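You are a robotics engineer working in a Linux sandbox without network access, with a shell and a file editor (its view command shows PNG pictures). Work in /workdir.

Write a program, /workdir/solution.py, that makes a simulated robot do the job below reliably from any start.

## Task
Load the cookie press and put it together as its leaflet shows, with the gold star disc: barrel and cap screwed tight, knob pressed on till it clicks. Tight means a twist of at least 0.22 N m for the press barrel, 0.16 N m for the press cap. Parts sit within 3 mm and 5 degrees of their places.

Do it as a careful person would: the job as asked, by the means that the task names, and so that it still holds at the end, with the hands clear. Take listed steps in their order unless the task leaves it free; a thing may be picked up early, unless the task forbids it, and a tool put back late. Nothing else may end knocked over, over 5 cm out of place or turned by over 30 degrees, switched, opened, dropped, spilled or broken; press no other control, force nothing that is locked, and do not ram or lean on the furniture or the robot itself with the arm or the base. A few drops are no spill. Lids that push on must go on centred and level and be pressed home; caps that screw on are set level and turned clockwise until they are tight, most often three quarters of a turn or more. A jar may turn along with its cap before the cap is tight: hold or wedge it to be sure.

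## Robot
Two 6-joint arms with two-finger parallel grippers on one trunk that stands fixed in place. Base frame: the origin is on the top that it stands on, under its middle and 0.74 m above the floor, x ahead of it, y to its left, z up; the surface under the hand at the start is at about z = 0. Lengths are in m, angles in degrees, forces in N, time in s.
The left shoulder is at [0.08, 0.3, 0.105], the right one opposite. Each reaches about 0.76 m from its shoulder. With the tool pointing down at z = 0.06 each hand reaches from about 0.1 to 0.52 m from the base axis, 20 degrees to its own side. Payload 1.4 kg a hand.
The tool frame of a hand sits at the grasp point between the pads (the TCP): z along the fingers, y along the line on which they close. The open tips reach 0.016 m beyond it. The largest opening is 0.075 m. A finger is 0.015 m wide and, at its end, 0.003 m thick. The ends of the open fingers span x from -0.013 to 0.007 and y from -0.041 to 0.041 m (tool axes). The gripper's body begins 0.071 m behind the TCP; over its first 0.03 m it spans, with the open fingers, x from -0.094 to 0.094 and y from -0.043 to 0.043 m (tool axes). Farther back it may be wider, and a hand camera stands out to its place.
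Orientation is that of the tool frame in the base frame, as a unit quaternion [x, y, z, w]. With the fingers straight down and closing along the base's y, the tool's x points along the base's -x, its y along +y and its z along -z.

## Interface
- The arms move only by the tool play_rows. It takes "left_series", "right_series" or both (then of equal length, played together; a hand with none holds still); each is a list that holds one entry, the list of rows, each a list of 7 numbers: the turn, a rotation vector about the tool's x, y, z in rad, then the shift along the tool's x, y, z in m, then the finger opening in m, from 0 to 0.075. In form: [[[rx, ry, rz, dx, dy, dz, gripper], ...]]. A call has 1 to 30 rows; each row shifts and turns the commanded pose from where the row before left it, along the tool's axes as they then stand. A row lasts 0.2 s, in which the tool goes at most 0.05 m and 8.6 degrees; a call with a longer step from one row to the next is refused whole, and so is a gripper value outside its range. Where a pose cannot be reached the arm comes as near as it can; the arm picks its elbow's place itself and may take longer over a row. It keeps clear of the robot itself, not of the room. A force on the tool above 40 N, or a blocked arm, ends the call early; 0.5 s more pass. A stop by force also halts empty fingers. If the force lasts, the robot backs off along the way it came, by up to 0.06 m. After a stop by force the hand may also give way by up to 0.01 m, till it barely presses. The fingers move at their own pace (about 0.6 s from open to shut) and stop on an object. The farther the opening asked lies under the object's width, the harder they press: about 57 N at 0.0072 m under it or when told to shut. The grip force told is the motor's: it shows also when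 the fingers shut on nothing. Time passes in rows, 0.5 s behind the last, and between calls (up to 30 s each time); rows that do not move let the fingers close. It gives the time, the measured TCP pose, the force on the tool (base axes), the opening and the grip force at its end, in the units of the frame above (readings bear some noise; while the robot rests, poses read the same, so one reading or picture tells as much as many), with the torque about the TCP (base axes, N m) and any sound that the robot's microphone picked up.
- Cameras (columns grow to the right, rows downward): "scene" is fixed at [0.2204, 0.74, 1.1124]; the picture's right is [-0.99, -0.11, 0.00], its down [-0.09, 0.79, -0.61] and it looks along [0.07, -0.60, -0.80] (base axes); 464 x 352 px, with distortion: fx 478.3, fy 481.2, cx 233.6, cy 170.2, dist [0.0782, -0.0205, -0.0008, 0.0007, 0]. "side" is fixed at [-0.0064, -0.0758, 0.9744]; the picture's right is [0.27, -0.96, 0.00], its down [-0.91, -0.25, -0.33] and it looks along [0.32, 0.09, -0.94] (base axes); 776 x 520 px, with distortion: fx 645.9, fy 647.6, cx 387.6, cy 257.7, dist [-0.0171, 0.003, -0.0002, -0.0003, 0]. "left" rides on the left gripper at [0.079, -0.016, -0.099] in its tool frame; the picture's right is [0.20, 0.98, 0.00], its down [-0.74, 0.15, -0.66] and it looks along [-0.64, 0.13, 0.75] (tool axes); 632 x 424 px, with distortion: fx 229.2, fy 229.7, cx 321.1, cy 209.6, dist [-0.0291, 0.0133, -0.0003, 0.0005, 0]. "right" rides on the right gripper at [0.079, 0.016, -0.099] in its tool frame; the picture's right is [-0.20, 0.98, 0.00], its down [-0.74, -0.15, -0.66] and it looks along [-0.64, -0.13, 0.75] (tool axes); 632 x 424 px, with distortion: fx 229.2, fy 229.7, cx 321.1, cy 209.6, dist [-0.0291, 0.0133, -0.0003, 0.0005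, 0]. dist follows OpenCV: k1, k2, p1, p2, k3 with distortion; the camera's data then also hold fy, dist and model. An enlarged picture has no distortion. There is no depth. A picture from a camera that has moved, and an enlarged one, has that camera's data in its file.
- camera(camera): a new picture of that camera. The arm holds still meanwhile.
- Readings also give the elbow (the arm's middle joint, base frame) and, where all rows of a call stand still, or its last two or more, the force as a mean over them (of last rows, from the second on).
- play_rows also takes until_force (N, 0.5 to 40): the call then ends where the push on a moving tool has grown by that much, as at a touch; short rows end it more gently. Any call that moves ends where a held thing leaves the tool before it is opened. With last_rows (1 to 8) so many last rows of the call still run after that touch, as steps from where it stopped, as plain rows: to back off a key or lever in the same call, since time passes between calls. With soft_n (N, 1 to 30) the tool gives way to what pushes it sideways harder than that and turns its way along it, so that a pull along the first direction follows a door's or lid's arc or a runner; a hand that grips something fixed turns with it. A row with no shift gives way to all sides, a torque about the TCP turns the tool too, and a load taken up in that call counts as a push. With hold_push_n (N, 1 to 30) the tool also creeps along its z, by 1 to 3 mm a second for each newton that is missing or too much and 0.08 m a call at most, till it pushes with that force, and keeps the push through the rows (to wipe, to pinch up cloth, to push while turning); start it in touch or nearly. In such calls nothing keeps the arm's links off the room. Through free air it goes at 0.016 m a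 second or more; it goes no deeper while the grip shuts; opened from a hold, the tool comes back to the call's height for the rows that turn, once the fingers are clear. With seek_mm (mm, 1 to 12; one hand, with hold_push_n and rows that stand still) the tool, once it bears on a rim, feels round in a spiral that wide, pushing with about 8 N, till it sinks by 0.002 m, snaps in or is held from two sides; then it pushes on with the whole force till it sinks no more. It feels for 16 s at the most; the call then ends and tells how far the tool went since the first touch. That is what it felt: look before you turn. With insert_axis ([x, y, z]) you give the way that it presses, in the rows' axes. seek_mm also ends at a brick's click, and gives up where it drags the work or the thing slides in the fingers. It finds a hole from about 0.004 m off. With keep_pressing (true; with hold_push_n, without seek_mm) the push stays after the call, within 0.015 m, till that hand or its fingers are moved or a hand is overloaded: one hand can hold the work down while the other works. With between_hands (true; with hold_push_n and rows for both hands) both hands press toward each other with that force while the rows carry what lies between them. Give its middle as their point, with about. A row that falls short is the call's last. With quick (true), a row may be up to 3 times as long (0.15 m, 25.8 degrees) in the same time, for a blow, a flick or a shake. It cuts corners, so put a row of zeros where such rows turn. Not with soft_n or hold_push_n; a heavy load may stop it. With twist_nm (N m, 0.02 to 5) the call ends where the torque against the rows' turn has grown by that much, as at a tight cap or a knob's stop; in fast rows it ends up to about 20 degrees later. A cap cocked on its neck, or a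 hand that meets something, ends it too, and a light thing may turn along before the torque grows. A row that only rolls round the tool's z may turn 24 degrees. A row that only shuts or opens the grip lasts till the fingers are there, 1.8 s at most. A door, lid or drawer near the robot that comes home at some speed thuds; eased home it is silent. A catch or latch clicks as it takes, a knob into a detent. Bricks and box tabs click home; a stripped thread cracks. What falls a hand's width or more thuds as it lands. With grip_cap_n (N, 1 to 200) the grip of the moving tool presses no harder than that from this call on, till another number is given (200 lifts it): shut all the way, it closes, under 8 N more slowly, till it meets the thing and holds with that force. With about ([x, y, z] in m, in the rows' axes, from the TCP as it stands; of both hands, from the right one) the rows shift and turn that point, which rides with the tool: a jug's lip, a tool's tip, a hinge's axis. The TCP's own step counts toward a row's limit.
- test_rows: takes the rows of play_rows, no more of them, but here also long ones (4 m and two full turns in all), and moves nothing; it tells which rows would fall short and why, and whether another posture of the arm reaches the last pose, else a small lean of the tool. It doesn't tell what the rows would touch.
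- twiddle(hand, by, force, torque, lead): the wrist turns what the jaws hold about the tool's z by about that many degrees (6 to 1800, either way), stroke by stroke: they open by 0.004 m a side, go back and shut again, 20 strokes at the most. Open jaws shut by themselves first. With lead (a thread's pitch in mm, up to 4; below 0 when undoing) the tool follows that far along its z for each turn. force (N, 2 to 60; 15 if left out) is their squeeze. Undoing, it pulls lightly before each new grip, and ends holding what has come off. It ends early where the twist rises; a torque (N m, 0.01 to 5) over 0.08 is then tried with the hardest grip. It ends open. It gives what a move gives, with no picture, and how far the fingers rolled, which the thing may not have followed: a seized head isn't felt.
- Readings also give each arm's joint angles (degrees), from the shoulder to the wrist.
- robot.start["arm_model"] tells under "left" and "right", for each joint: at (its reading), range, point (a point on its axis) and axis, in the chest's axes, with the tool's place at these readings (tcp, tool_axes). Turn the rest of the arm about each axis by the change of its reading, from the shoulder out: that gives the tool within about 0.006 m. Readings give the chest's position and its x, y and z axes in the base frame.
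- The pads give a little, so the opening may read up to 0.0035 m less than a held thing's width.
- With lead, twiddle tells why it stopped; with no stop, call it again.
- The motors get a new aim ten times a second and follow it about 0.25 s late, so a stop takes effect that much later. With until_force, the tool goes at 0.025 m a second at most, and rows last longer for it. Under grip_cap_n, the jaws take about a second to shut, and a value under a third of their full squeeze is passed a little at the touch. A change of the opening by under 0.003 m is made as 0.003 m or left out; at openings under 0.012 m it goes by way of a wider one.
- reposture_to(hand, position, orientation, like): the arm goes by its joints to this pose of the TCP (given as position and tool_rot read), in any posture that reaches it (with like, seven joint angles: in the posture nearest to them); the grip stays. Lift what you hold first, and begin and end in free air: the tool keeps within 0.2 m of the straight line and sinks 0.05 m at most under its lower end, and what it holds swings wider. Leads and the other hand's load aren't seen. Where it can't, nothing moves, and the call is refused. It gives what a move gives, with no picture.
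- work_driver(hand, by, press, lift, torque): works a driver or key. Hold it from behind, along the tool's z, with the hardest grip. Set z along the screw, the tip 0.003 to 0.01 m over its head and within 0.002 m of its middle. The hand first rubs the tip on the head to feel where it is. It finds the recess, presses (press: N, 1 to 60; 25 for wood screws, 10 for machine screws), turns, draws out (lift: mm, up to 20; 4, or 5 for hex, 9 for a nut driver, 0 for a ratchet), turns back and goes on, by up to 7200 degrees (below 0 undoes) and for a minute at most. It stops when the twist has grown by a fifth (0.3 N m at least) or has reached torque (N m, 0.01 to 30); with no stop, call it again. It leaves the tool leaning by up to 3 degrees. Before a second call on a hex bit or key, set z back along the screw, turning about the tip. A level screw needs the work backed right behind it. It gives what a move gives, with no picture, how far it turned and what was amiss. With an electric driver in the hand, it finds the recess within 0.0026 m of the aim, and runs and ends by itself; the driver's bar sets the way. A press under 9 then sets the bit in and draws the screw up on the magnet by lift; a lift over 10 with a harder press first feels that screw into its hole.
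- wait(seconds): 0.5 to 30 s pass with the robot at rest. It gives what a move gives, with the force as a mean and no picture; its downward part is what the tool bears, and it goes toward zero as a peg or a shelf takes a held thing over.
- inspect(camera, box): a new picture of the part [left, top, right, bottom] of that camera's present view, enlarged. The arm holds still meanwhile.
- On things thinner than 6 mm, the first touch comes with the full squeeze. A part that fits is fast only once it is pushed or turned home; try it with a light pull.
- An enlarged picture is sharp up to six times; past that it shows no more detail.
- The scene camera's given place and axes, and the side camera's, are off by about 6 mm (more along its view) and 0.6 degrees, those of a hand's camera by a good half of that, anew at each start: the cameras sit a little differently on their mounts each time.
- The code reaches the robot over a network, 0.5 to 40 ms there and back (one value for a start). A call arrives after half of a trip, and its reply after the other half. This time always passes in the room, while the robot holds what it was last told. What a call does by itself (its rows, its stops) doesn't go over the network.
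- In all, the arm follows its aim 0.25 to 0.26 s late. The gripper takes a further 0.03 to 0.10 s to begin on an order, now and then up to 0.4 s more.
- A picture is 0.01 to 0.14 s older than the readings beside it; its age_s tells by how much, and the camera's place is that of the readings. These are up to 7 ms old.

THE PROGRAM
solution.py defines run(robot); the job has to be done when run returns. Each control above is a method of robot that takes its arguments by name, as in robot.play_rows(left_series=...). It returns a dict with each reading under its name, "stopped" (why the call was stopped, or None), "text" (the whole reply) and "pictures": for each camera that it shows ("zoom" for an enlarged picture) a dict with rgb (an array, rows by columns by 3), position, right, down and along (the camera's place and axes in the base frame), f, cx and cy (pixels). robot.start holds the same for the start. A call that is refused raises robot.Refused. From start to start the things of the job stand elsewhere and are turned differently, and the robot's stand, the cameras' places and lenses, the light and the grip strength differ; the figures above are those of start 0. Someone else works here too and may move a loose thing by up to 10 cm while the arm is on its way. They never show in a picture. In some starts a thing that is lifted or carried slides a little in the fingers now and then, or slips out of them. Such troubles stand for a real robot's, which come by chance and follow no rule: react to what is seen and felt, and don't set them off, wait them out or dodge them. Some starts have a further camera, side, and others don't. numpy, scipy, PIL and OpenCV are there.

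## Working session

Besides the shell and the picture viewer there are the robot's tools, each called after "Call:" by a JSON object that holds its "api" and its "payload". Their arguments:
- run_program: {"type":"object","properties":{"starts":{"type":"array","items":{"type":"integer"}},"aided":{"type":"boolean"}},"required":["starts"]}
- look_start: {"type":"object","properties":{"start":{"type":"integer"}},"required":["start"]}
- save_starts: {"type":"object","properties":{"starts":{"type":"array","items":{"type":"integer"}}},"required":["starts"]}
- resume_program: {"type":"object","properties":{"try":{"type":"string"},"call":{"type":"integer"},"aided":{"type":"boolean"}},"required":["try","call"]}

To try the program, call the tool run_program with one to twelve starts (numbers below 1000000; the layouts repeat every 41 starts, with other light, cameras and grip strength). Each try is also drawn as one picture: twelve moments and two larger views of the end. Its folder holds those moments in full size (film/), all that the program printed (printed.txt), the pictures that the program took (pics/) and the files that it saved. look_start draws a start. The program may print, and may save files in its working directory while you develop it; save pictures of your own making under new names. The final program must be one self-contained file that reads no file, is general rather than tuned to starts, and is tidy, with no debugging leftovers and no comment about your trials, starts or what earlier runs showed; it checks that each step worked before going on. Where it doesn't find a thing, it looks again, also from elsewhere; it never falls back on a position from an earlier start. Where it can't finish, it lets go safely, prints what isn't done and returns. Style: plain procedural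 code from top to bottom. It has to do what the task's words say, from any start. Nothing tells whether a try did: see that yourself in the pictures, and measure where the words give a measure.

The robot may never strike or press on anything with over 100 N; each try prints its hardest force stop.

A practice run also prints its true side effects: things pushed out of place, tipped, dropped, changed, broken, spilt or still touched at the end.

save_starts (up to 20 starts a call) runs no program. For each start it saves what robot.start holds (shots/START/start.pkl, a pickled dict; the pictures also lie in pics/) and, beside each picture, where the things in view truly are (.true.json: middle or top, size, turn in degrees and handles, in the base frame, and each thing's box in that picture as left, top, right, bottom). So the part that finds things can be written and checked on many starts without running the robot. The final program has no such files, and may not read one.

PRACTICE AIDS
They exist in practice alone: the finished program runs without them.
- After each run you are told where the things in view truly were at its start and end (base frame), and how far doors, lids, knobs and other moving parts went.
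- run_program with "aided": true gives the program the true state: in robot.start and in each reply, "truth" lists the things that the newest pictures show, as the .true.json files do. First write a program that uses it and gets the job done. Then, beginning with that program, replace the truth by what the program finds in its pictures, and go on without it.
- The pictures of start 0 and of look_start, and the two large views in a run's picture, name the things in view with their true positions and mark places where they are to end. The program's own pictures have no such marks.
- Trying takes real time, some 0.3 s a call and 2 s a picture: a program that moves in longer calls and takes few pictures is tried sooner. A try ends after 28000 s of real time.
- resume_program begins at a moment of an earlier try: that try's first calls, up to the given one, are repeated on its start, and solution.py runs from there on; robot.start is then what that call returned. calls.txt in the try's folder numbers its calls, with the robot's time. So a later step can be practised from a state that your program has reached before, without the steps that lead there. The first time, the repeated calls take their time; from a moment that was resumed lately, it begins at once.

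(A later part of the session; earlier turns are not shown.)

```bash
cd /workdir && cat src/b_sight.py
```

```text
# ---------------------------------------------------------------- the parts

# Sections through the round parts: radius, height, and whether that corner shows as an edge.
DISC = [(0, 0, 0), (22.8, 0, 1), (22.8, 4, 1), (0, 4, 0)]
DOUGH = [(0, 0, 0), (17.6, 0, 1), (19.5, 2, 1), (19.5, 22, 1), (17.6, 24, 1), (0, 24, 0)]
SECTIONS = {
    "foot": [(36, 0, 0), (40, 0, 1), (40, 2.9, 0), (41, 2.9, 1), (41, 7, 1), (29.8, 21.5, 0),
             (29.45, 34, 1), (25.95, 34, 1), (24.6, 32.6, 1), (24.6, 20, 1), (18.9, 20, 1),
             (18.9, 15.8, 1)],
    "gold disc": DISC, "silver disc": DISC, "black disc": DISC,
    "barrel": [(20.7, 0, 1), (23.8, 0, 1), (23.8, 11.3, 1), (26.5, 11.5, 1), (26.5, 22, 1),
               (23.5, 22, 1), (23.5, 93, 0), (23.8, 93, 1), (23.8, 105, 1), (22, 105, 1),
               (20.7, 103.7, 1)],
    "brown dough": DOUGH, "cream dough": DOUGH, "pink dough": DOUGH,
    "plunger": [(0, 0, 0), (20, 0, 1), (20, 10.2, 1), (5.5, 10.2, 1), (5.5, 72, 1),
                (3.75, 72, 0), (3.75, 83, 1), (0, 83, 0)],
    "cap": [(24, 0, 1), (27.8, 0, 0), (28.45, 0.6, 1), (28.45, 15.2, 1), (27.8, 16, 1),
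            (7.6, 16, 1), (6.06, 14.5, 1), (6.06, 11.8, 1), (24, 11.8, 0)],
    "collar": [(7.6, 0, 1), (12.3, 0, 1), (13, 0.7, 1), (13, 13.3, 1), (12.3, 14, 1),
               (7.6, 14, 1), (6.1, 12.5, 1), (6.1, 1.5, 1)],
    "knob": [(4.1, 0, 1), (11, 0, 1), (11, 10.7, 1), (19, 15.5, 1), (19, 25, 1), (15, 28, 0),
             (8, 29.5, 0), (0, 30, 0), (0, 12, 0), (4.1, 12, 0)],
    "mouth": [(20.7, 0, 0), (23.8, 0, 1), (23.8, 12, 1), (22, 12, 1), (20.7, 10.7, 1)],
    "rod": [(0, 0, 0), (5.5, 0, 0), (5.5, 20, 1), (3.75, 20, 0), (3.75, 31, 1), (0, 31, 0)],
}
RADIUS = {name: max(r for r, z, edge in corners) for name, corners in SECTIONS.items()}
LENGTH = {name: max(z for r, z, edge in corners) for name, corners in SECTIONS.items()}

# The edges of a finger that the hand's camera sees, in the tool frame with y from the pad.
FINGER = np.array([(7.2, 21.9, -49.4), (7.4, 6.4, -12.8), (6.9, 1.9, 14.3), (6.2, -0.6, 14.6),
                   (-5.5, -0.8, 13.3), (-45.7, 1.4, -31.0)])


def alone(name):
    """A shape lists parts on one axis, each with the height at which it begins."""
    return ((name, 0.0),)


def extent(shape):
    """The lowest and the highest point of a shape on its axis, and its radius."""
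    return (min(height for name, height in shape),
            max(height + LENGTH[name] for name, height in shape),
            max(RADIUS[name] for name, height in shape))


def lowest_point(name, poses):
    corners = np.array(SECTIONS[name])
    upward = axis_of(poses)[..., 2:]
    drop = corners[:, 1] * upward - corners[:, 0] * np.sqrt(np.maximum(1 - upward ** 2, 0))
    return origin(poses)[..., 2] + drop.min(axis=-1)


@lru_cache(maxsize=50)
def solid_of(shape):
    """The inside of a shape, as a map over height and radius in quarters of a mm."""
    solid = np.zeros((1000, 200), np.uint8)
    for name, height in shape:
        corners = np.array(SECTIONS[name])[:, :2] + [0, height + 2]
        cv2.fillPoly(solid, [np.int32(corners * 64)], 1, shift=4)
    return cv2.erode(solid, np.ones((3, 3), np.uint8)) > 0


@lru_cache(maxsize=3000)
def contour(shape, out, up, step):
    """Points on a shape's rims and sides as seen from (out, 0, up): place, direction, visible."""
    samples = []
    for name, height in shape:
        corners = np.array(SECTIONS[name], float) + [0, height, 0]
        for (r, z, edge), (dr, dz, _) in zip(corners, np.roll(corners, -1, axis=0) - corners):
            count = max(8, int(2 * np.pi * r / step)) if edge else 0
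            for turn in (np.arange(count) + 0.5) * 360 / max(count, 1):
                samples.append((r, z, turn, 0, 1, 0, 1))
            if dz > 0.5 and r > 0:
                graze = (dz * r + dr * (up - z)) / (dz * max(out, 1e-3))
                turn = np.degrees(np.arccos(np.clip(graze, -1, 1)))
                count = max(1, int(np.hypot(dr, dz) / step))
                samples += [(r + share * dr, z + share * dz, sign * turn, dr, 0, dz, abs(graze) < 1)
                            for share in (np.arange(count) + 0.5) / count for sign in (1, -1)]
    r, z, turn, dr, around, dz, visible = np.array(samples).T
    c, s = cos(turn), sin(turn)
    points = np.c_[r * c, r * s, z]
    directions = unit(np.c_[dr * c - around * s, dr * s + around * c, dz])
    steps = np.r_[np.arange(0.7, 10, 0.7), np.arange(10, 110, 1.5)]
    rays = points[:, None] + unit([out, 0, up] - points)[:, None] * steps[:, None]
    row = np.clip(4 * rays[..., 2] + 8.5, 0, 999).astype(int)
    column = np.clip(4 * norm(rays[..., :2], axis=-1) + 0.5, 0, 199).astype(int)
    return points, directions, (visible > 0) & ~solid_of(shape)[row, column].any(axis=1)


def facing(poses, eye):
    """The same poses, rolled about their axes so that x points to the eye's side."""
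    seen = origin(inv(poses) @ eye)
    return poses @ spin(Z, atan(seen[..., 1], seen[..., 0])), norm(seen[..., :2], axis=-1), seen[..., 2]


# ---------------------------------------------------------------- pictures

WHOLE_VIEW = (0, 0, 632, 424)
FOCAL, CENTRE = 229.0, np.array([321.0, 210.0])
DIRECTIONS = 12


def eye_pose(hand):
    return tool_pose(hand) @ arms[hand]["mount"]


def project(picture, points):
    seen = apply(inv(picture["eye"]), points)
    return picture["centre"] + picture["focal"] * seen[..., :2] / np.maximum(seen[..., 2:], 1)


def pixel_values(image, pixels, outside):
    column, row = np.moveaxis(np.rint(pixels).astype(int), -1, 0)
    inside = (column >= 0) & (row >= 0) & (column < image.shape[1]) & (row < image.shape[0])
    return np.where(inside, image[row * inside, column * inside], outside)


def cover(picture, points):
    """Mark what lies behind the hull of these points as hidden."""
    hull = cv2.convexHull(np.int32(np.clip(project(picture, points), -9999, 9999)))
    cv2.fillConvexPoly(picture["open"], hull, 0)
    cv2.polylines(picture["open"], [hull], True, 0, int(picture["focal"] / 100) + 2)


def take_picture(hand, box=WHOLE_VIEW):
    shot = job["robot"].inspect(camera=hand, box=[int(side) for side in box])["pictures"]["zoom"]
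    rgb = np.float32(shot["rgb"])
    picture = {"hand": hand, "rgb": rgb, "tone": np.sqrt(rgb + 8), "eye": eye_pose(hand),
               "focal": shot["f"], "centre": np.array([shot["cx"], shot["cy"]]),
               "open": np.ones(rgb.shape[:2], np.uint8)}
    tool, half = tool_pose(hand), arms[hand]["gap"] / 2
    for side in (1, -1):
        for piece in ([*FINGER[1:5], (7.4, 0, -13), (-30, 6, -13), (-30, 0, -13)],
                      [*FINGER[:2], (7.4, 0, -13), (7, 0, -58), (-30, 6, -13), (-30, 0, -13),
                       (-94, 0, -58), (-94, 20, -58)]):
            cover(picture, apply(tool, (np.array(piece) + half * Y) * [1, side, 1]))
    cover(picture, apply(tool, np.array([(x, y, z) for x in (2, -94) for y in (-44, 44)
                                         for z in (-66, -90)])))
    return picture


def close_up(hand, point, radius):
    """An enlarged picture of a ball about this point, or None where that is out of view."""
    seen = apply(inv(eye_pose(hand)), point[None])[0]
    middle = CENTRE + FOCAL * seen[:2] / max(seen[2], 1)
    if np.any(middle < 0) or np.any(middle > WHOLE_VIEW[2:]):
        return None
    half = max(FOCAL * radius * norm(seen) / seen[2] ** 2, 32)
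    return take_picture(hand, np.clip(np.r_[middle - half, middle + half], 0, WHOLE_VIEW[2:] * 2))


def edge_distances(picture):
    """For each direction, a map of the distance to the nearest edge that runs that way."""
    if "distances" not in picture:
        tone = cv2.GaussianBlur(picture["tone"], (0, 0), 0.8 + picture["focal"] / 2000)
        slope = cv2.Sobel(tone, -1, 1, 0) + 1j * cv2.Sobel(tone, -1, 0, 1)
        slope = 100 * np.sqrt((slope ** 2).sum(axis=2))
        faint = max(40, 2.5 * np.median(abs(slope)))
        edges = cv2.Canny(np.int16(slope.real), np.int16(slope.imag), faint, 1.6 * faint,
                          L2gradient=True) > 0
        way = (np.angle(slope) / np.pi + 0.5) * DIRECTIONS
        maps = []
        for k in range(DIRECTIONS):
            along = abs((way - k + DIRECTIONS / 2) % DIRECTIONS - DIRECTIONS / 2) < 1.3
            maps.append(cv2.distanceTransform(np.uint8(~(edges & along)), cv2.DIST_L2, 3))
        picture["distances"] = np.where(picture["open"] > 0, np.minimum(maps, 999), np.nan)
    return picture["distances"]


def edge_support(picture, points, directions, width):
    """How well the picture bears out an edge at each point: 0 to 1, NaN where it is hidden."""
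    maps = edge_distances(picture)
    pixels = project(picture, points)
    step = project(picture, points + 0.5 * directions) - pixels
    way = np.rint(np.arctan2(step[..., 1], step[..., 0]) / np.pi * DIRECTIONS).astype(int)
    column, row = np.moveaxis(np.rint(pixels).astype(int), -1, 0)
    inside = (column >= 0) & (row >= 0) & (column < maps.shape[2]) & (row < maps.shape[1])
    distance = np.where(inside, maps[way % DIRECTIONS, row * inside, column * inside], np.nan)
    return 1 / (1 + (distance / width) ** 2)


def rate_poses(picture, shape, poses, width, step):
    """The share of a shape's contour that shows in the picture, for many poses at once."""
    low, high, radius = extent(shape)
    middle = (low + high) / 2
    poses, out, up = facing(poses, picture["eye"])
    away = 1.3 ** round(np.log(np.median(np.hypot(out, up - middle))) / np.log(1.3))
    rises, which = np.unique(4 * np.rint(atan(up - middle, out) / 4), return_inverse=True)
    ratings = np.zeros(len(poses))
    for k, rise in enumerate(rises):
        points, directions, visible = contour(shape, away * cos(rise), middle + away * sin(rise), step)
        group = poses[which == k]
        support = edge_support(picture, apply(group, points[visible]),
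                               directions[visible] @ np.swapaxes(group[:, :3, :3], 1, 2), width)
        ratings[which == k] = np.nan_to_num(support, nan=0.35).mean(axis=1)
    return ratings


def scatter(poses, pivot, count, distance, angle):
    """Random poses about these, turned about the point at the pivot's height on their axes."""
    poses = np.repeat(poses.reshape(-1, 4, 4), count, axis=0)
    noise = job["random"].normal(size=(2, len(poses), 3))
    noise[:, ::count] = 0
    return (shift(noise[0] * distance) @ poses @ shift(pivot * Z) @ spin(noise[1] * angle)
            @ shift(-pivot * Z))


def edge_equations(picture, points, directions, pivot, width):
    """Normal equations for the shift and turn that bring these edges onto the picture's."""
    pixels = project(picture, points)
    along = unit(project(picture, points + 0.1 * directions) - pixels)
    across = np.c_[-along[:, 1], along[:, 0]]
    blur = round(max(0.9, width / 4), 1)
    if blur not in picture:
        picture[blur] = cv2.GaussianBlur(picture["tone"], (0, 0), blur)
    pace = max(0.5, blur / 2)
    reach = int((2.5 * width + 1) / pace) + 2
    offsets = pace * np.arange(-reach, reach + 1)
    tones = 0
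    for aside in (-1.5 * blur, 0, 1.5 * blur):
        grid = np.float32((pixels + aside * along)[:, None] + offsets[:, None] * across[:, None])
        tones += cv2.remap(picture[blur], grid, None, cv2.INTER_LINEAR, None, cv2.BORDER_REPLICATE)
    contrast = norm(tones[:, 2:] - tones[:, :-2], axis=2) * blur / pace / 2.4
    before, here, after = contrast[:, :-2], contrast[:, 1:-1], contrast[:, 2:]
    offsets = offsets[2:-2] + pace / 2 * (before - after) / np.minimum(before - 2 * here + after, -1e-6)
    weights = ((here > before) & (here >= after)) * here ** 2 / (here ** 2 + 0.25)
    weights = weights * np.exp(-0.5 * (offsets / width) ** 2)
    best = np.arange(len(points)), weights.argmax(axis=1)
    in_view = pixel_values(picture["open"], pixels, 0)
    weight, offset = weights[best] * in_view, offsets[best] * (weights[best] > 0)
    pull = np.stack([((project(picture, points + 0.1 * way) - pixels) * across).sum(axis=1) * 10
                     for way in (X, Y, Z)], axis=1)
    slopes = np.c_[pull, np.radians(np.cross(points - pivot, pull))]
    trust = weight / max(width, 2.0) ** 2
    return (slopes.T * trust) @ slopes, slopes.T @ (trust * offset), weight.sum(), in_view.sum()


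def polish(picture, shape, pose, expected, spread, widths=(3, 2, 1.2, 1.2)):
    """Fit a shape to the picture's edges; spread tells how far it may lie from what is expected."""
    low, high, radius = extent(shape)
    middle = (low + high) / 2
    prior = np.diag(1 / np.repeat(spread, 3) ** 2)
    for width in widths:
        pose, out, up = facing(pose, picture["eye"])
        points, directions, visible = contour(shape, float(out), float(up), min(1.5, radius / 14))
        for _ in range(3):
            pivot = origin(pose, middle)
            matrix, vector, weight, in_view = edge_equations(
                picture, apply(pose, points[visible]), directions[visible] @ pose[:3, :3].T, pivot, width)
            astray = np.r_[pivot - origin(expected, middle), turn_of(swing(axis_of(expected), axis_of(pose)))]
            roll = np.r_[0, 0, 0, axis_of(pose)]
            step = np.linalg.solve(matrix + prior + 1e3 * np.outer(roll, roll), vector - prior @ astray)
            pose = shift(pivot + step[:3]) @ spin(step[3:]) @ shift(-pivot) @ pose
    return pose, weight / max(in_view, 0.6 * visible.sum())


def fit_shape(picture, shape, guesses, spread):
    """The pose near these guesses that best explains the picture, and its rating from 0 to 1."""
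    low, high, radius = extent(shape)
    middle = (low + high) / 2
    guesses = guesses.reshape(-1, 4, 4)
    scale = picture["focal"] / max(apply(inv(picture["eye"]), origin(guesses, middle))[0, 2], 30)
    size = np.hypot(radius, high - middle)
    distance, angle = spread
    poses = scatter(guesses, middle, 1500 // len(guesses), distance, angle)
    for _ in range(7):
        slack = max(distance, np.radians(angle) * size / 2)
        ratings = rate_poses(picture, shape, poses, max(1.2, slack * scale / 4), round(size / 7))
        poses = poses[np.argsort(-ratings)[:20]]
        best = poses[[0, 4, 12]]
        distance, angle = 0.6 * distance, 0.65 * angle
        poses = scatter(poses, middle, 30, distance, angle)
    if len(guesses) == 1:
        fits = [polish(picture, shape, pose, guesses[0], spread) for pose in (*best, guesses[0])]
    else:
        fits = [polish(picture, shape, pose, pose, spread) for pose in best]
    return max(fits, key=lambda fit: fit[1])


def calibrate_mount(hand):
    """Find how the camera sits on the hand from the outlines of the fingers."""
    views = []
    for opening in (75, 30, 0):
        set_fingers(hand, opening)
        picture = take_picture(hand, (160, 130, 480, 344))
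        picture["open"][:], picture["eye"] = 1, MOUNT[hand]
        points, directions = [], []
        for side in (1, -1):
            corners = (FINGER + arms[hand]["gap"] / 2 * Y) * [1, side, 1]
            for k, count in enumerate((16, 12, 2, 4 * (opening > 60), 16 * (opening > 15))):
                run = corners[k + 1] - corners[k]
                points += [corners[k] + (share + 0.5) / count * run for share in range(count)]
                directions += [unit(run)] * count
        views.append((picture, np.array(points), np.array(directions)))
    offsets = np.zeros((1, 3))
    for spread in (5, 2.5, 1.2, 0.6):
        offsets = np.repeat(offsets, 3000 // len(offsets), axis=0)
        offsets = offsets + spread * job["random"].normal(size=offsets.shape)
        support = sum(np.nansum(edge_support(picture, points - offsets[:, None], directions, 1 + spread),
                                axis=1) for picture, points, directions in views)
        offsets = offsets[np.argsort(-support)[:20]]
    prior = np.diag(1 / np.repeat([3.5, 0.3], 3) ** 2)
    pivot, astray = origin(MOUNT[hand]), np.r_[offsets[0], 0, 0, 0]
    for width in np.repeat([4, 2, 1.2], 4):
        arms[hand]["mount"] = shift(pivot + astray[:3]) @ spin(astray[3:]) @ shift(-pivot) @ MOUNT[hand]
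        matrix, vector = prior.copy(), -prior @ astray
        for picture, points, directions in views:
            picture["eye"] = arms[hand]["mount"]
            equations = edge_equations(picture, points, directions, pivot, width)
            matrix, vector = matrix + equations[0], vector - equations[1]
        astray += np.linalg.solve(matrix, vector)
```

```bash
cd /workdir && cat src/c_find.py
```

```text
# ---------------------------------------------------------------- finding things

# A paint is log(red / green), log(blue / green) and log(green), each beyond that of the table's
# wood, followed by how much each may vary.
TEAL = (-0.8, 0.28, 0.05, 0.3, 0.1, 0.5)
PAPER = (-0.16, 0.22, 0.2, 0.04, 0.06, 0.5)
# For each part: its paint, the height and radius of the painted piece, and the tilts it may rest at.
LOOKS = {
    "cap": (TEAL, 12, 28, (0, 0, 0, 15, 180)),
    "gold disc": ((0.05, -0.7, 0.1, 0.15, 0.25, 0.5), 3, 23, (0, 0, 0, 15)),
    "foot": ((-0.12, 0.19, 0.0, 0.06, 0.08, 0.6), 20, 40, (0,)),
    "collar": ((0.35, -0.25, -0.05, 0.12, 0.17, 0.4), 9, 13, (0, 0, 25, 90)),
    "pink dough": ((0.24, 0.33, -0.05, 0.07, 0.08, 0.4), 15, 20, (0, 0, 23, 90)),
    "brown dough": ((0.17, 0.09, -0.7, 0.06, 0.06, 0.3), 15, 20, (0, 0, 23, 90)),
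    "cream dough": ((-0.09, 0.02, 0.42, 0.06, 0.05, 0.25), 22, 19, (0, 0, 23, 90)),
    "barrel": ((-0.6, 0.26, -0.1, 0.22, 0.1, 0.5), 17, 16, (92, 92, 92, 84, 99, 0, 180)),
    "knob": (TEAL, 20, 18, (0, 0, 20, 62, 94, 160, 180)),
    "plunger": ((-0.16, 0.24, 0.3, 0.04, 0.06, 0.35), 9, 20, (0, 0, 20, 20, 95, 103)),
    "black disc": ((-0.14, 0.26, -0.9, 0.06, 0.09, 0.5), 3, 23, (0,)),
    "silver disc": ((-0.16, 0.24, 0.16, 0.04, 0.06, 0.45), 3, 23, (0,)),
}
# Heights at which parts stand upright until they are moved: on the table, on pegs, on the board.
STANDS_AT = {"foot": 0, "gold disc": 18, "silver disc": 18, "black disc": 18, "cap": 10, "collar": 10}
CELL = 3.0
TABLE = np.stack(np.meshgrid(np.arange(0, 640, CELL), np.arange(-680, 560, CELL), [20.0], indexing="ij"), -1)[:, :, 0]


def overview(hand):
    """A picture of the camera's whole view, with the colour of the table's wood to go by."""
    picture = take_picture(hand)
    picture["logs"] = np.log(cv2.GaussianBlur(picture["rgb"], (0, 0), 0.8) + 4)
    pixels = project(picture, TABLE[20:-25].reshape(-1, 3))
    column, row = np.rint(pixels[pixel_values(picture["open"], pixels, 0) > 0]).astype(int).T
    if len(row) > 500:
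        red, green, blue = picture["logs"][row, column].T
        arms[hand]["wood"].append(np.median([red - green, blue - green, green], axis=1))
    picture["wood"] = np.median(arms[hand]["wood"], axis=0)
    return picture


def likeness(picture, paint):
    """How well each pixel matches a paint; an overexposed channel may be brighter than it reads."""
    reddish, bluish, level = paint[:3] + picture["wood"]
    red, green, blue = np.moveaxis(picture["logs"], -1, 0)
    green = np.where(green > np.log(252), np.maximum(green, blue - bluish), green)
    red = np.where(red > np.log(252), np.maximum(red, green + reddish), red)
    misses = np.stack([red - green - reddish, blue - green - bluish, green - level], axis=-1) / paint[3:]
    return np.float32(np.exp(-0.5 * (misses ** 2).sum(axis=-1)) * picture["open"])


def painted_spots(picture, name):
    """The places on the table where a patch of this part's paint and size shows."""
    paint, height, radius, tilts = LOOKS[name]
    pixels = np.float32(project(picture, TABLE))
    from_above = cv2.remap(likeness(picture, paint), pixels, None, cv2.INTER_LINEAR)
    patch = (cv2.GaussianBlur(from_above, (0, 0), 0.6 * radius / CELL)
             - 0.8 * cv2.GaussianBlur(from_above, (0, 0), 1.3 * radius / CELL))
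    peaks = (patch == cv2.dilate(patch, np.ones((9, 9)))) & (patch > 0.02)
    peaks &= norm(TABLE - origin(picture["eye"]), axis=-1) < 520
    return TABLE[peaks][np.argsort(-patch[peaks])[:6]]


def resting_poses(picture, name, spot, count):
    """Random poses in which a part could lie with its painted piece in line with this spot."""
    paint, height, radius, tilts = LOOKS[name]
    random = job["random"]
    poses = (spin(Z, random.uniform(0, 360, count)) @ spin(Y, random.choice(tilts, count))
             @ spin(random.normal(0, 2, (count, 3))) @ shift(-height * Z))
    level = random.uniform(-3, 20 if "disc" in name else 12, count) - lowest_point(name, poses)
    ray = spot + random.normal(0, 2 + RADIUS[name] / 8, (count, 3)) * [1, 1, 0] - origin(picture["eye"])
    return shift(origin(picture["eye"]) + ray * ((level - origin(picture["eye"])[2]) / ray[:, 2])[:, None]) @ poses


def has_paint(picture, name, pose):
    """How much of the part's painted piece shows its paint."""
    paint, height, radius, tilts = LOOKS[name]
    points, directions, visible = contour(alone(name), *map(float, facing(pose, picture["eye"])[1:]), 3)
    points = points[abs(points[:, 2] - height) < (6 if name == "barrel" else 23)] - height * Z
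    points = np.vstack([share * points for share in (0.6, 0.75, 0.9)]) + height * Z
    pixels = project(picture, apply(facing(pose, picture["eye"])[0], points))
    return np.percentile(pixel_values(likeness(picture, paint), pixels, 0), 75)


def is_taken(name, pose):
    """Whether another part is known to lie there."""
    middle = origin(pose, LOOKS[name][1])
    return any(norm(origin(there, LOOKS[other][1]) - middle) < 0.7 * max(RADIUS[name], RADIUS[other]) + 8
               for other, there in places.items() if other != name)


def look_closely(hand, shape, guesses, spread):
    """Fit a shape in an enlarged picture: its pose and rating."""
    low, high, radius = extent(shape)
    guesses = guesses.reshape(-1, 4, 4)
    middles = origin(guesses, (low + high) / 2)
    size = np.hypot(radius, (high - low) / 2) + np.median(norm(middles - middles[0], axis=1))
    picture = close_up(hand, middles[0], size + 2 * spread[0] + 4)
    return (guesses[0], 0.0) if picture is None else fit_shape(picture, shape, guesses, spread)


def detect(picture, name):
    """Look for a part anywhere in an overview: the poses that bear a close look, with ratings."""
    candidates = []
    for spot in painted_spots(picture, name):
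        poses = resting_poses(picture, name, spot, 2000 if LENGTH[name] > 50 else 600)
        ratings = rate_poses(picture, alone(name), poses, 1.5, round(RADIUS[name] / 4))
        best = np.argsort(-ratings)[:30]
        shiny = name in ("foot", "barrel")
        if ratings[best[0]] > (0.36 if shiny else 0.5) and has_paint(picture, name, poses[best[0]]) > 0.2:
            candidates.append((ratings[best[0]], poses[best]))
    found = []
    for _, guesses in sorted(candidates, key=lambda candidate: -candidate[0])[:3]:
        pose, rating = look_closely(picture["hand"], alone(name), guesses, (3, 6))
        odd_tilt = min(abs(angle_between(axis_of(pose), Z) - tilt) for tilt in LOOKS[name][3])
        rating -= 0.004 * odd_tilt
        if rating > 0.5 and has_paint(picture, name, pose) > 0.3:
            found.append((pose, rating))
    return found


def is_resting(name, pose):
    """Whether a part with this pose would lie on the table, a board or a peg."""
    return -7 < lowest_point(name, pose) < (25 if "disc" in name else 17)


def find_leaflet(pictures):
    """Place the leaflet: its z runs up the face from the middle of the lower edge, x into it."""
    half = LEAFLET_WIDTH / 2
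    across = np.linspace(12 - half, half - 12, 21)
    on = np.array([(0, y, z) for y in across for z in (6, 30, 55)]
                  + [(0, y, z) for y in across[[0, -1]] for z in range(10, 70, 6)])
    off = np.array([(0, y, z) for y in across for z in (-8, -20)]
                   + [(0, y, z) for y in (-half - 20, -half - 8, half + 8, half + 20) for z in range(5, 65, 6)])
    maps = [np.where(picture["open"] > 0, cv2.dilate(likeness(picture, PAPER), np.ones((3, 3))), np.nan)
            for picture in pictures]
    guesses = job["random"].uniform((340, -320, -8), (640, 220, 8), (2500, 3))
    for spread in (10, 5, 3, 0):
        poses = shift(guesses * [1, 1, 0]) @ spin(Z, guesses[:, 2]) @ spin(Y, LEAFLET_LEAN)
        ratings = 0
        for picture, paper in zip(pictures, maps):
            for points, sign in ((on, 1), (off, -1)):
                values = pixel_values(paper, project(picture, apply(poses, points)), np.nan)
                ratings = ratings + sign * np.nansum(values - 0.3, axis=1) / len(points)
        best = np.argsort(-ratings)[:20]
        guesses = np.repeat(guesses[best], 25, axis=0)
        guesses += job["random"].normal(0, spread, guesses.shape) * [1, 1, 0.2]
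    if ratings[best[0]] > 0.25:
        job["leaflet"] = poses[best[0]]


def without_leaflet(picture):
    """A copy of an overview in which the leaflet, with its drawings of the parts, is hidden."""
    picture = dict(picture, open=picture["open"].copy())
    if job["leaflet"] is not None:
        face = apply(job["leaflet"], np.array([(0, y, z) for y in np.linspace(-0.5, 0.5, 15) * LEAFLET_WIDTH
                                               for z in np.linspace(15, LEAFLET_LENGTH, 8)]))
        face = face[apply(inv(picture["eye"]), face)[:, 2] > 30]
        if len(face):
            cover(picture, face)
    return picture


def sighted_poses(errors):
    """All sightings in the base frame, if the arms have these errors."""
    hands, names, joints, poses, ratings = (np.array(column) for column in zip(*job["sightings"]))
    ranges = norm(origin(poses) - origin(MOUNT["left"]) * [1, 0, 1], axis=1)
    for hand, error in zip(HANDS, errors):
        mine = hands == hand
        if mine.any():
            poses[mine] = true_links(hand, joints[mine], error)[3] @ poses[mine]
    return names, poses, ratings, (ranges / 220) ** 2


def calibration_misfit(deviations):
    """How far the sightings disagree with each other and with the heights that parts stand at."""
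    names, poses, ratings, noise = sighted_poses(USUAL_ERROR + ERROR_SPREAD * deviations.reshape(2, -1))
    misfit, shares = [], []
    for name in set(names) & set(STANDS_AT):
        mine, blur = poses[names == name], noise[names == name, None]
        one, other = np.triu_indices(len(mine), 1)
        alone_misfit = np.c_[origin(mine)[:, 2] - STANDS_AT[name], 100 * axis_of(mine)[:, :2]] / blur
        misfit += [alone_misfit, origin(mine[one] - mine[other], LENGTH[name]) / np.hypot(blur[one], blur[other])]
        shares += [1] * len(mine) + [2 / len(mine)] * len(one)
    misfit = np.vstack(misfit)
    size = (misfit ** 2).sum(axis=1) + 1e-9
    softened = misfit * np.sqrt(np.array(shares) * 9 * np.log1p(size / 9) / size)[:, None]
    return np.r_[softened.ravel(), deviations]


def calibrate_arms():
    """Fit both arms' errors to all sightings so far."""
    if any(sighting[1] in STANDS_AT for sighting in job["sightings"]):
        deviations = np.ravel([(arms[hand]["error"] - USUAL_ERROR) / ERROR_SPREAD for hand in HANDS])
        deviations = least_squares(calibration_misfit, deviations, max_nfev=25, ftol=1e-4).x
        for hand, row in zip(HANDS, deviations.reshape(2, -1)):
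            arms[hand]["error"] = USUAL_ERROR + ERROR_SPREAD * row


def place_sighted_parts():
    """Give each part the pose that most of its sightings agree on; how many do, for each part."""
    places.clear()
    counts = dict.fromkeys(LOOKS, 0)
    if job["sightings"]:
        names, poses, ratings, noise = sighted_poses([arms[hand]["error"] for hand in HANDS])
        for name in LOOKS:
            mine = [k for k in np.flatnonzero(names == name)
                    if is_resting(name, poses[k]) and not is_taken(name, poses[k])]
            if mine:
                ends = origin(poses[mine], LENGTH[name] / 2 if "dough" in name else LENGTH[name])
                agree = norm(ends[:, None] - ends, axis=2) < 12
                votes = agree @ (ratings[mine] - 0.45) + 0.1 * (ratings[mine] - 0.1 * noise[mine])
                places[name], counts[name] = poses[mine][votes.argmax()], agree[votes.argmax()].sum()
    return counts


def note_sightings(picture, names):
    hand = picture["hand"]
    for name in names:
        for pose, rating in detect(picture, name):
            job["sightings"].append((hand, name, arms[hand]["joints"], inv(tool_pose(hand)) @ pose, rating))


def survey_view(hand, overviews):
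    """Take in one view: refine the arms' errors, the leaflet's place and those of the parts."""
    overviews.append(dict(overview(hand), joints=arms[hand]["joints"]))
    if job["leaflet"] is None:
        find_leaflet(overviews[-1:])
    note_sightings(without_leaflet(overviews[-1]), STANDS_AT)
    calibrate_arms()
    for picture in overviews:
        picture["eye"] = true_links(picture["hand"], picture["joints"])[3] @ arms[picture["hand"]]["mount"]
    find_leaflet(overviews)
    counts = place_sighted_parts()
    note_sightings(without_leaflet(overviews[-1]), [name for name in LOOKS if name not in STANDS_AT and counts[name] < 3])
    place_sighted_parts()
```

```bash
cd /workdir && cat src/d_plan.py
```

```text
# ---------------------------------------------------------------- keeping clear

# Balls that enclose a link, with some room to spare: x, y, z and radius in the link's frame.
UPPER_BALLS = np.array([(0, 0, z, 45) for z in (0, 70, 140, 205, 264)])
FORE_BALLS = np.array([(-45, 0, 50, 50), (-35, 0, 120, 42), (-18, 0, 190, 42), (0, 0, 252, 50)])
WRIST_BALLS = np.array([(0, 0, 74, 48), (-45, 0, 74, 42), (-80, 0, 74, 42)])
PALM_BALLS = np.array([(-44, 0, -135, 42), (-44, 0, -100, 42), (20, 0, -112, 22), (48, 0, -112, 22)]
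                      + [(x, y, -74, 24) for x in (-80, -44, -8) for y in (-30, 0, 30)])
FINGER_BALLS = np.array([(5, 1.5, 13.5, 2.5), (-5, 1.5, 13.5, 2.5), (4, 2.5, 4, 4), (-12, 2.5, 2, 4),
                         (2, 4, -10, 6.5), (-14, 4, -12, 6.5), (-27, 4, -12, 6.5), (-2, 10, -28, 11),
                         (-22, 10, -30, 11), (-41, 10, -30, 11), (-5, 14, -48, 15), (-33, 14, -50, 15),
                         (-60, 14, -48, 15), (-84, 14, -58, 15)])
STAND_BALLS = np.array([(60, y, z, 52) for y in (-300, 300) for z in (20, 70)]
                       + [(-50, 0, z, 55) for z in range(40, 500, 80)])
BOARD_TOP = 10.0
WALL = 690.0
LEAFLET_WIDTH, LEAFLET_LENGTH, LEAFLET_LEAN = 420.0, 300.0, 28.0


def arm_balls(hand, joints, gap):
    """Centres and radii of the balls about an arm, from the shoulder out to what it holds."""
    upper, fore, wrist, tool = true_links(hand, joints)
    fingers = FINGER_BALLS + [0, gap / 2, 0, 0]
    on_tool = [PALM_BALLS, [(*origin(MOUNT[hand]), 36)], fingers, fingers * [1, -1, 1, 1]]
    if arms[hand]["held"]:
        name, grasp = arms[hand]["held"]
        heights = np.linspace(8, LENGTH[name] - 8, int(LENGTH[name] / 25) + 1)
        on_tool.append([(*origin(grasp, height), RADIUS[name] + 2) for height in heights])
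    groups = ((upper, UPPER_BALLS), (fore, FORE_BALLS), (wrist, WRIST_BALLS), (tool, np.vstack(on_tool)))
    return (np.concatenate([apply(link, balls[:, :3]) for link, balls in groups], axis=-2),
            np.concatenate([balls[:, 3] for link, balls in groups]))


@lru_cache(maxsize=None)
def distances_around(name):
    """The distance from a part, holes left out, as a map over height and radius in mm."""
    inside = np.zeros((330, 140), np.uint8)
    cv2.fillPoly(inside, [np.int32(16 * (np.array(SECTIONS[name])[:, :2] + [0, 110]))], 1, shift=4)
    inside = np.maximum.accumulate(inside[:, ::-1], axis=1)[:, ::-1]
    return cv2.distanceTransform(np.uint8(inside == 0), cv2.DIST_L2, 5)


def room_around(hand, joints, gap, floor=BOARD_TOP):
    """The distance from each ball of this arm to anything else, for one posture or many."""
    centres, radii = arm_balls(hand, joints, gap)
    room = np.minimum(centres[..., 2] - floor, WALL - centres[..., 0])
    for name, pose in places.items():
        local = apply(inv(pose), centres)
        row = np.clip(local[..., 2] + 110.5, 0, 329).astype(int)
        column = np.clip(np.hypot(local[..., 0], local[..., 1]) + 0.5, 0, 139).astype(int)
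        room = np.minimum(room, distances_around(name)[row, column])
    if job["leaflet"] is not None:
        behind, across, up = np.moveaxis(apply(inv(job["leaflet"]), centres), -1, 0)
        outside = np.stack([-behind, abs(across) - LEAFLET_WIDTH / 2, up - LEAFLET_LENGTH]) - 6
        room = np.minimum(room, norm(np.maximum(outside, 0), axis=0) + np.minimum(outside.max(axis=0), 0))
    other = other_hand(hand)
    others = np.vstack([STAND_BALLS, np.column_stack(arm_balls(other, posture(other, PARKED), 75))])
    others = others[others[:, 3] > 30]
    number = np.arange(len(radii))
    for mine, balls, sizes in (
            ((number >= len(UPPER_BALLS)) & (radii > 12), others[:, :3], others[:, 3]),
            ((number >= len(UPPER_BALLS) + len(FORE_BALLS)) & (radii > 12), centres[..., :4, :], radii[:4])):
        apart = norm(centres[..., mine, None, :] - balls[..., None, :, :], axis=-1) - sizes
        room[..., mine] = np.minimum(room[..., mine], apart.min(axis=-1))
    return room - radii


def clearance(hand, joints, gap):
    return room_around(hand, joints, gap).min(axis=-1)


# ---------------------------------------------------------------- moving

# Postures of the right arm; the left arm's are their mirror images.
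PARKED = (-30, -5, 92, 83, 0, 0)
VIEWS = [(41, -17, 106, 79, -11, 42), (52, 11, 69, 81, -10, 69), (45, 6, 92, 56, -35, 100),
         (61, -9, 112, 83, 44, -79), (35, -20, 116, 79, 45, -96), (7, -7, 110, 83, 40, -99)]
JOINT_WEIGHTS = np.array([1.0, 1.0, 0.8, 0.5, 0.5, 0.3])


def other_hand(hand):
    return HANDS[1 - HANDS.index(hand)]


def posture(hand, joints):
    return np.array(joints, float) * (1 if hand == "right" else np.array([-1, 1, 1, 1, -1, -1]))


def joint_distance(one, other):
    return norm((one - other) * JOINT_WEIGHTS, axis=-1)


def find_path(hand, goal):
    """Postures that lead to the goal clear of everything, or None."""
    start, gap = arms[hand]["joints"], arms[hand]["gap"]
    start_room, goal_room = clearance(hand, np.array([start, goal]), gap) - 1.5
    random = job["random"]
    nodes = start + random.uniform(-0.1, 1.1, (400, 1)).clip(0, 1) * (goal - start)
    nodes += random.normal(size=(400, 6)) * random.uniform(0.2, 1.5, (400, 1)) * [15, 15, 18, 22, 22, 25]
    nodes = nodes[joint_room(nodes) > 3]
    nodes = np.vstack([start, goal, nodes[clearance(hand, nodes, gap) > 18][:90]])
    lengths = joint_distance(nodes[:, None], nodes) + 5
    checked = set()
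    for _ in range(300):
        before = dijkstra(lengths, indices=1, return_predecessors=True)[1]
        if before[0] < 0:
            break
        route = [0]
        while route[-1] != 1:
            route.append(before[route[-1]])
        for one, other in set(zip(route, route[1:])) - checked:
            line = np.linspace(nodes[one], nodes[other], int(lengths[one, other] / 1.2))
            needed = np.minimum(start_room + joint_distance(line, start), goal_room + joint_distance(line, goal))
            if np.any(clearance(hand, line, gap) < np.minimum(needed, 14)):
                lengths[one, other] = lengths[other, one] = 0
                break
            checked.add((one, other))
        else:
            return list(nodes[route[1:]])
    return None


def miss(hand, goal):
    """By how many mm and degrees the tool reads off this posture."""
    move = inv(links(hand, arms[hand]["joints"])[3]) @ links(hand, goal)[3]
    return norm(origin(move)), norm(turn_of(move))


def settle(hand, goal, tolerance):
    """The joints are soft and stick, so ask again for what is missing."""
    for _ in range(8):
        distance, angle = miss(hand, goal)
        if distance < tolerance and angle < tolerance or play(hand, rows_through(hand, [goal], 10))["stopped"]:
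            break


def travel(hand, goal):
    """Go to a posture by a free way, with the other arm parked."""
    other = other_hand(hand)
    if job["busy"] == other:
        travel(other, posture(other, PARKED))
    job["busy"] = hand
    for _ in range(4):
        path = find_path(hand, goal)
        for waypoint in path or []:
            start = arms[hand]["joints"]
            for leg in np.linspace(start, waypoint, int(joint_distance(start, waypoint) / 35) + 2)[1:]:
                reply = play(hand, rows_through(hand, [leg], 25 if arms[hand]["held"] else 35))
                if reply["stopped"]:
                    raise Trouble(f"the {hand} arm was stopped on its way: {reply['stopped']}")
        if path:
            settle(hand, goal, 2.5)
            if miss(hand, goal)[0] < 8:
                return
    raise Trouble(f"the {hand} arm finds no way")


def straight_path(hand, goal):
    """Postures that take the tool in a straight line to this true pose."""
    start = tool_pose(hand)
    move = inv(start) @ goal
    shares = np.linspace(0, 1, int(max(norm(origin(move)) / 10, norm(turn_of(move)) / 6)) + 2)[1:]
    path = joints_for(hand, start @ shift(shares[:, None] * origin(move)) @ spin(turn_of(move), shares))
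    if joint_room(path).min() < -1:
        raise Trouble(f"the {hand} arm can't reach that far")
    return path


def slide(hand, goal, tolerance=1.5, step=12, **options):
    """Move the tool straight to a true pose; what stopped it, or None."""
    path = straight_path(hand, goal)
    stopped = play(hand, rows_through(hand, path, step), **options)["stopped"]
    if not stopped:
        settle(hand, path[-1], tolerance)
    return stopped


def survey():
    """Look over the table with both hands' cameras."""
    for hand in HANDS:
        slide(hand, shift([-25, 0, 20]) @ tool_pose(hand) @ spin(Y, -10), 5)
        play(hand, rows_through(hand, [posture(hand, PARKED)], 35))
    overviews = []
    for hand in HANDS:
        calibrate_mount(hand)
        for view in VIEWS:
            travel(hand, posture(hand, view))
            survey_view(hand, overviews)


def begin(robot):
    job.update(robot=robot, random=np.random.default_rng(1), leaflet=None, sightings=[], busy=None,
               stack=[("foot", 0.0)], spoilt={})
    places.clear()
    for hand in HANDS:
        arms[hand] = {"error": USUAL_ERROR, "mount": MOUNT[hand], "opening": 75.0, "held": None, "wood": []}
    take_readings(robot.start)
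```

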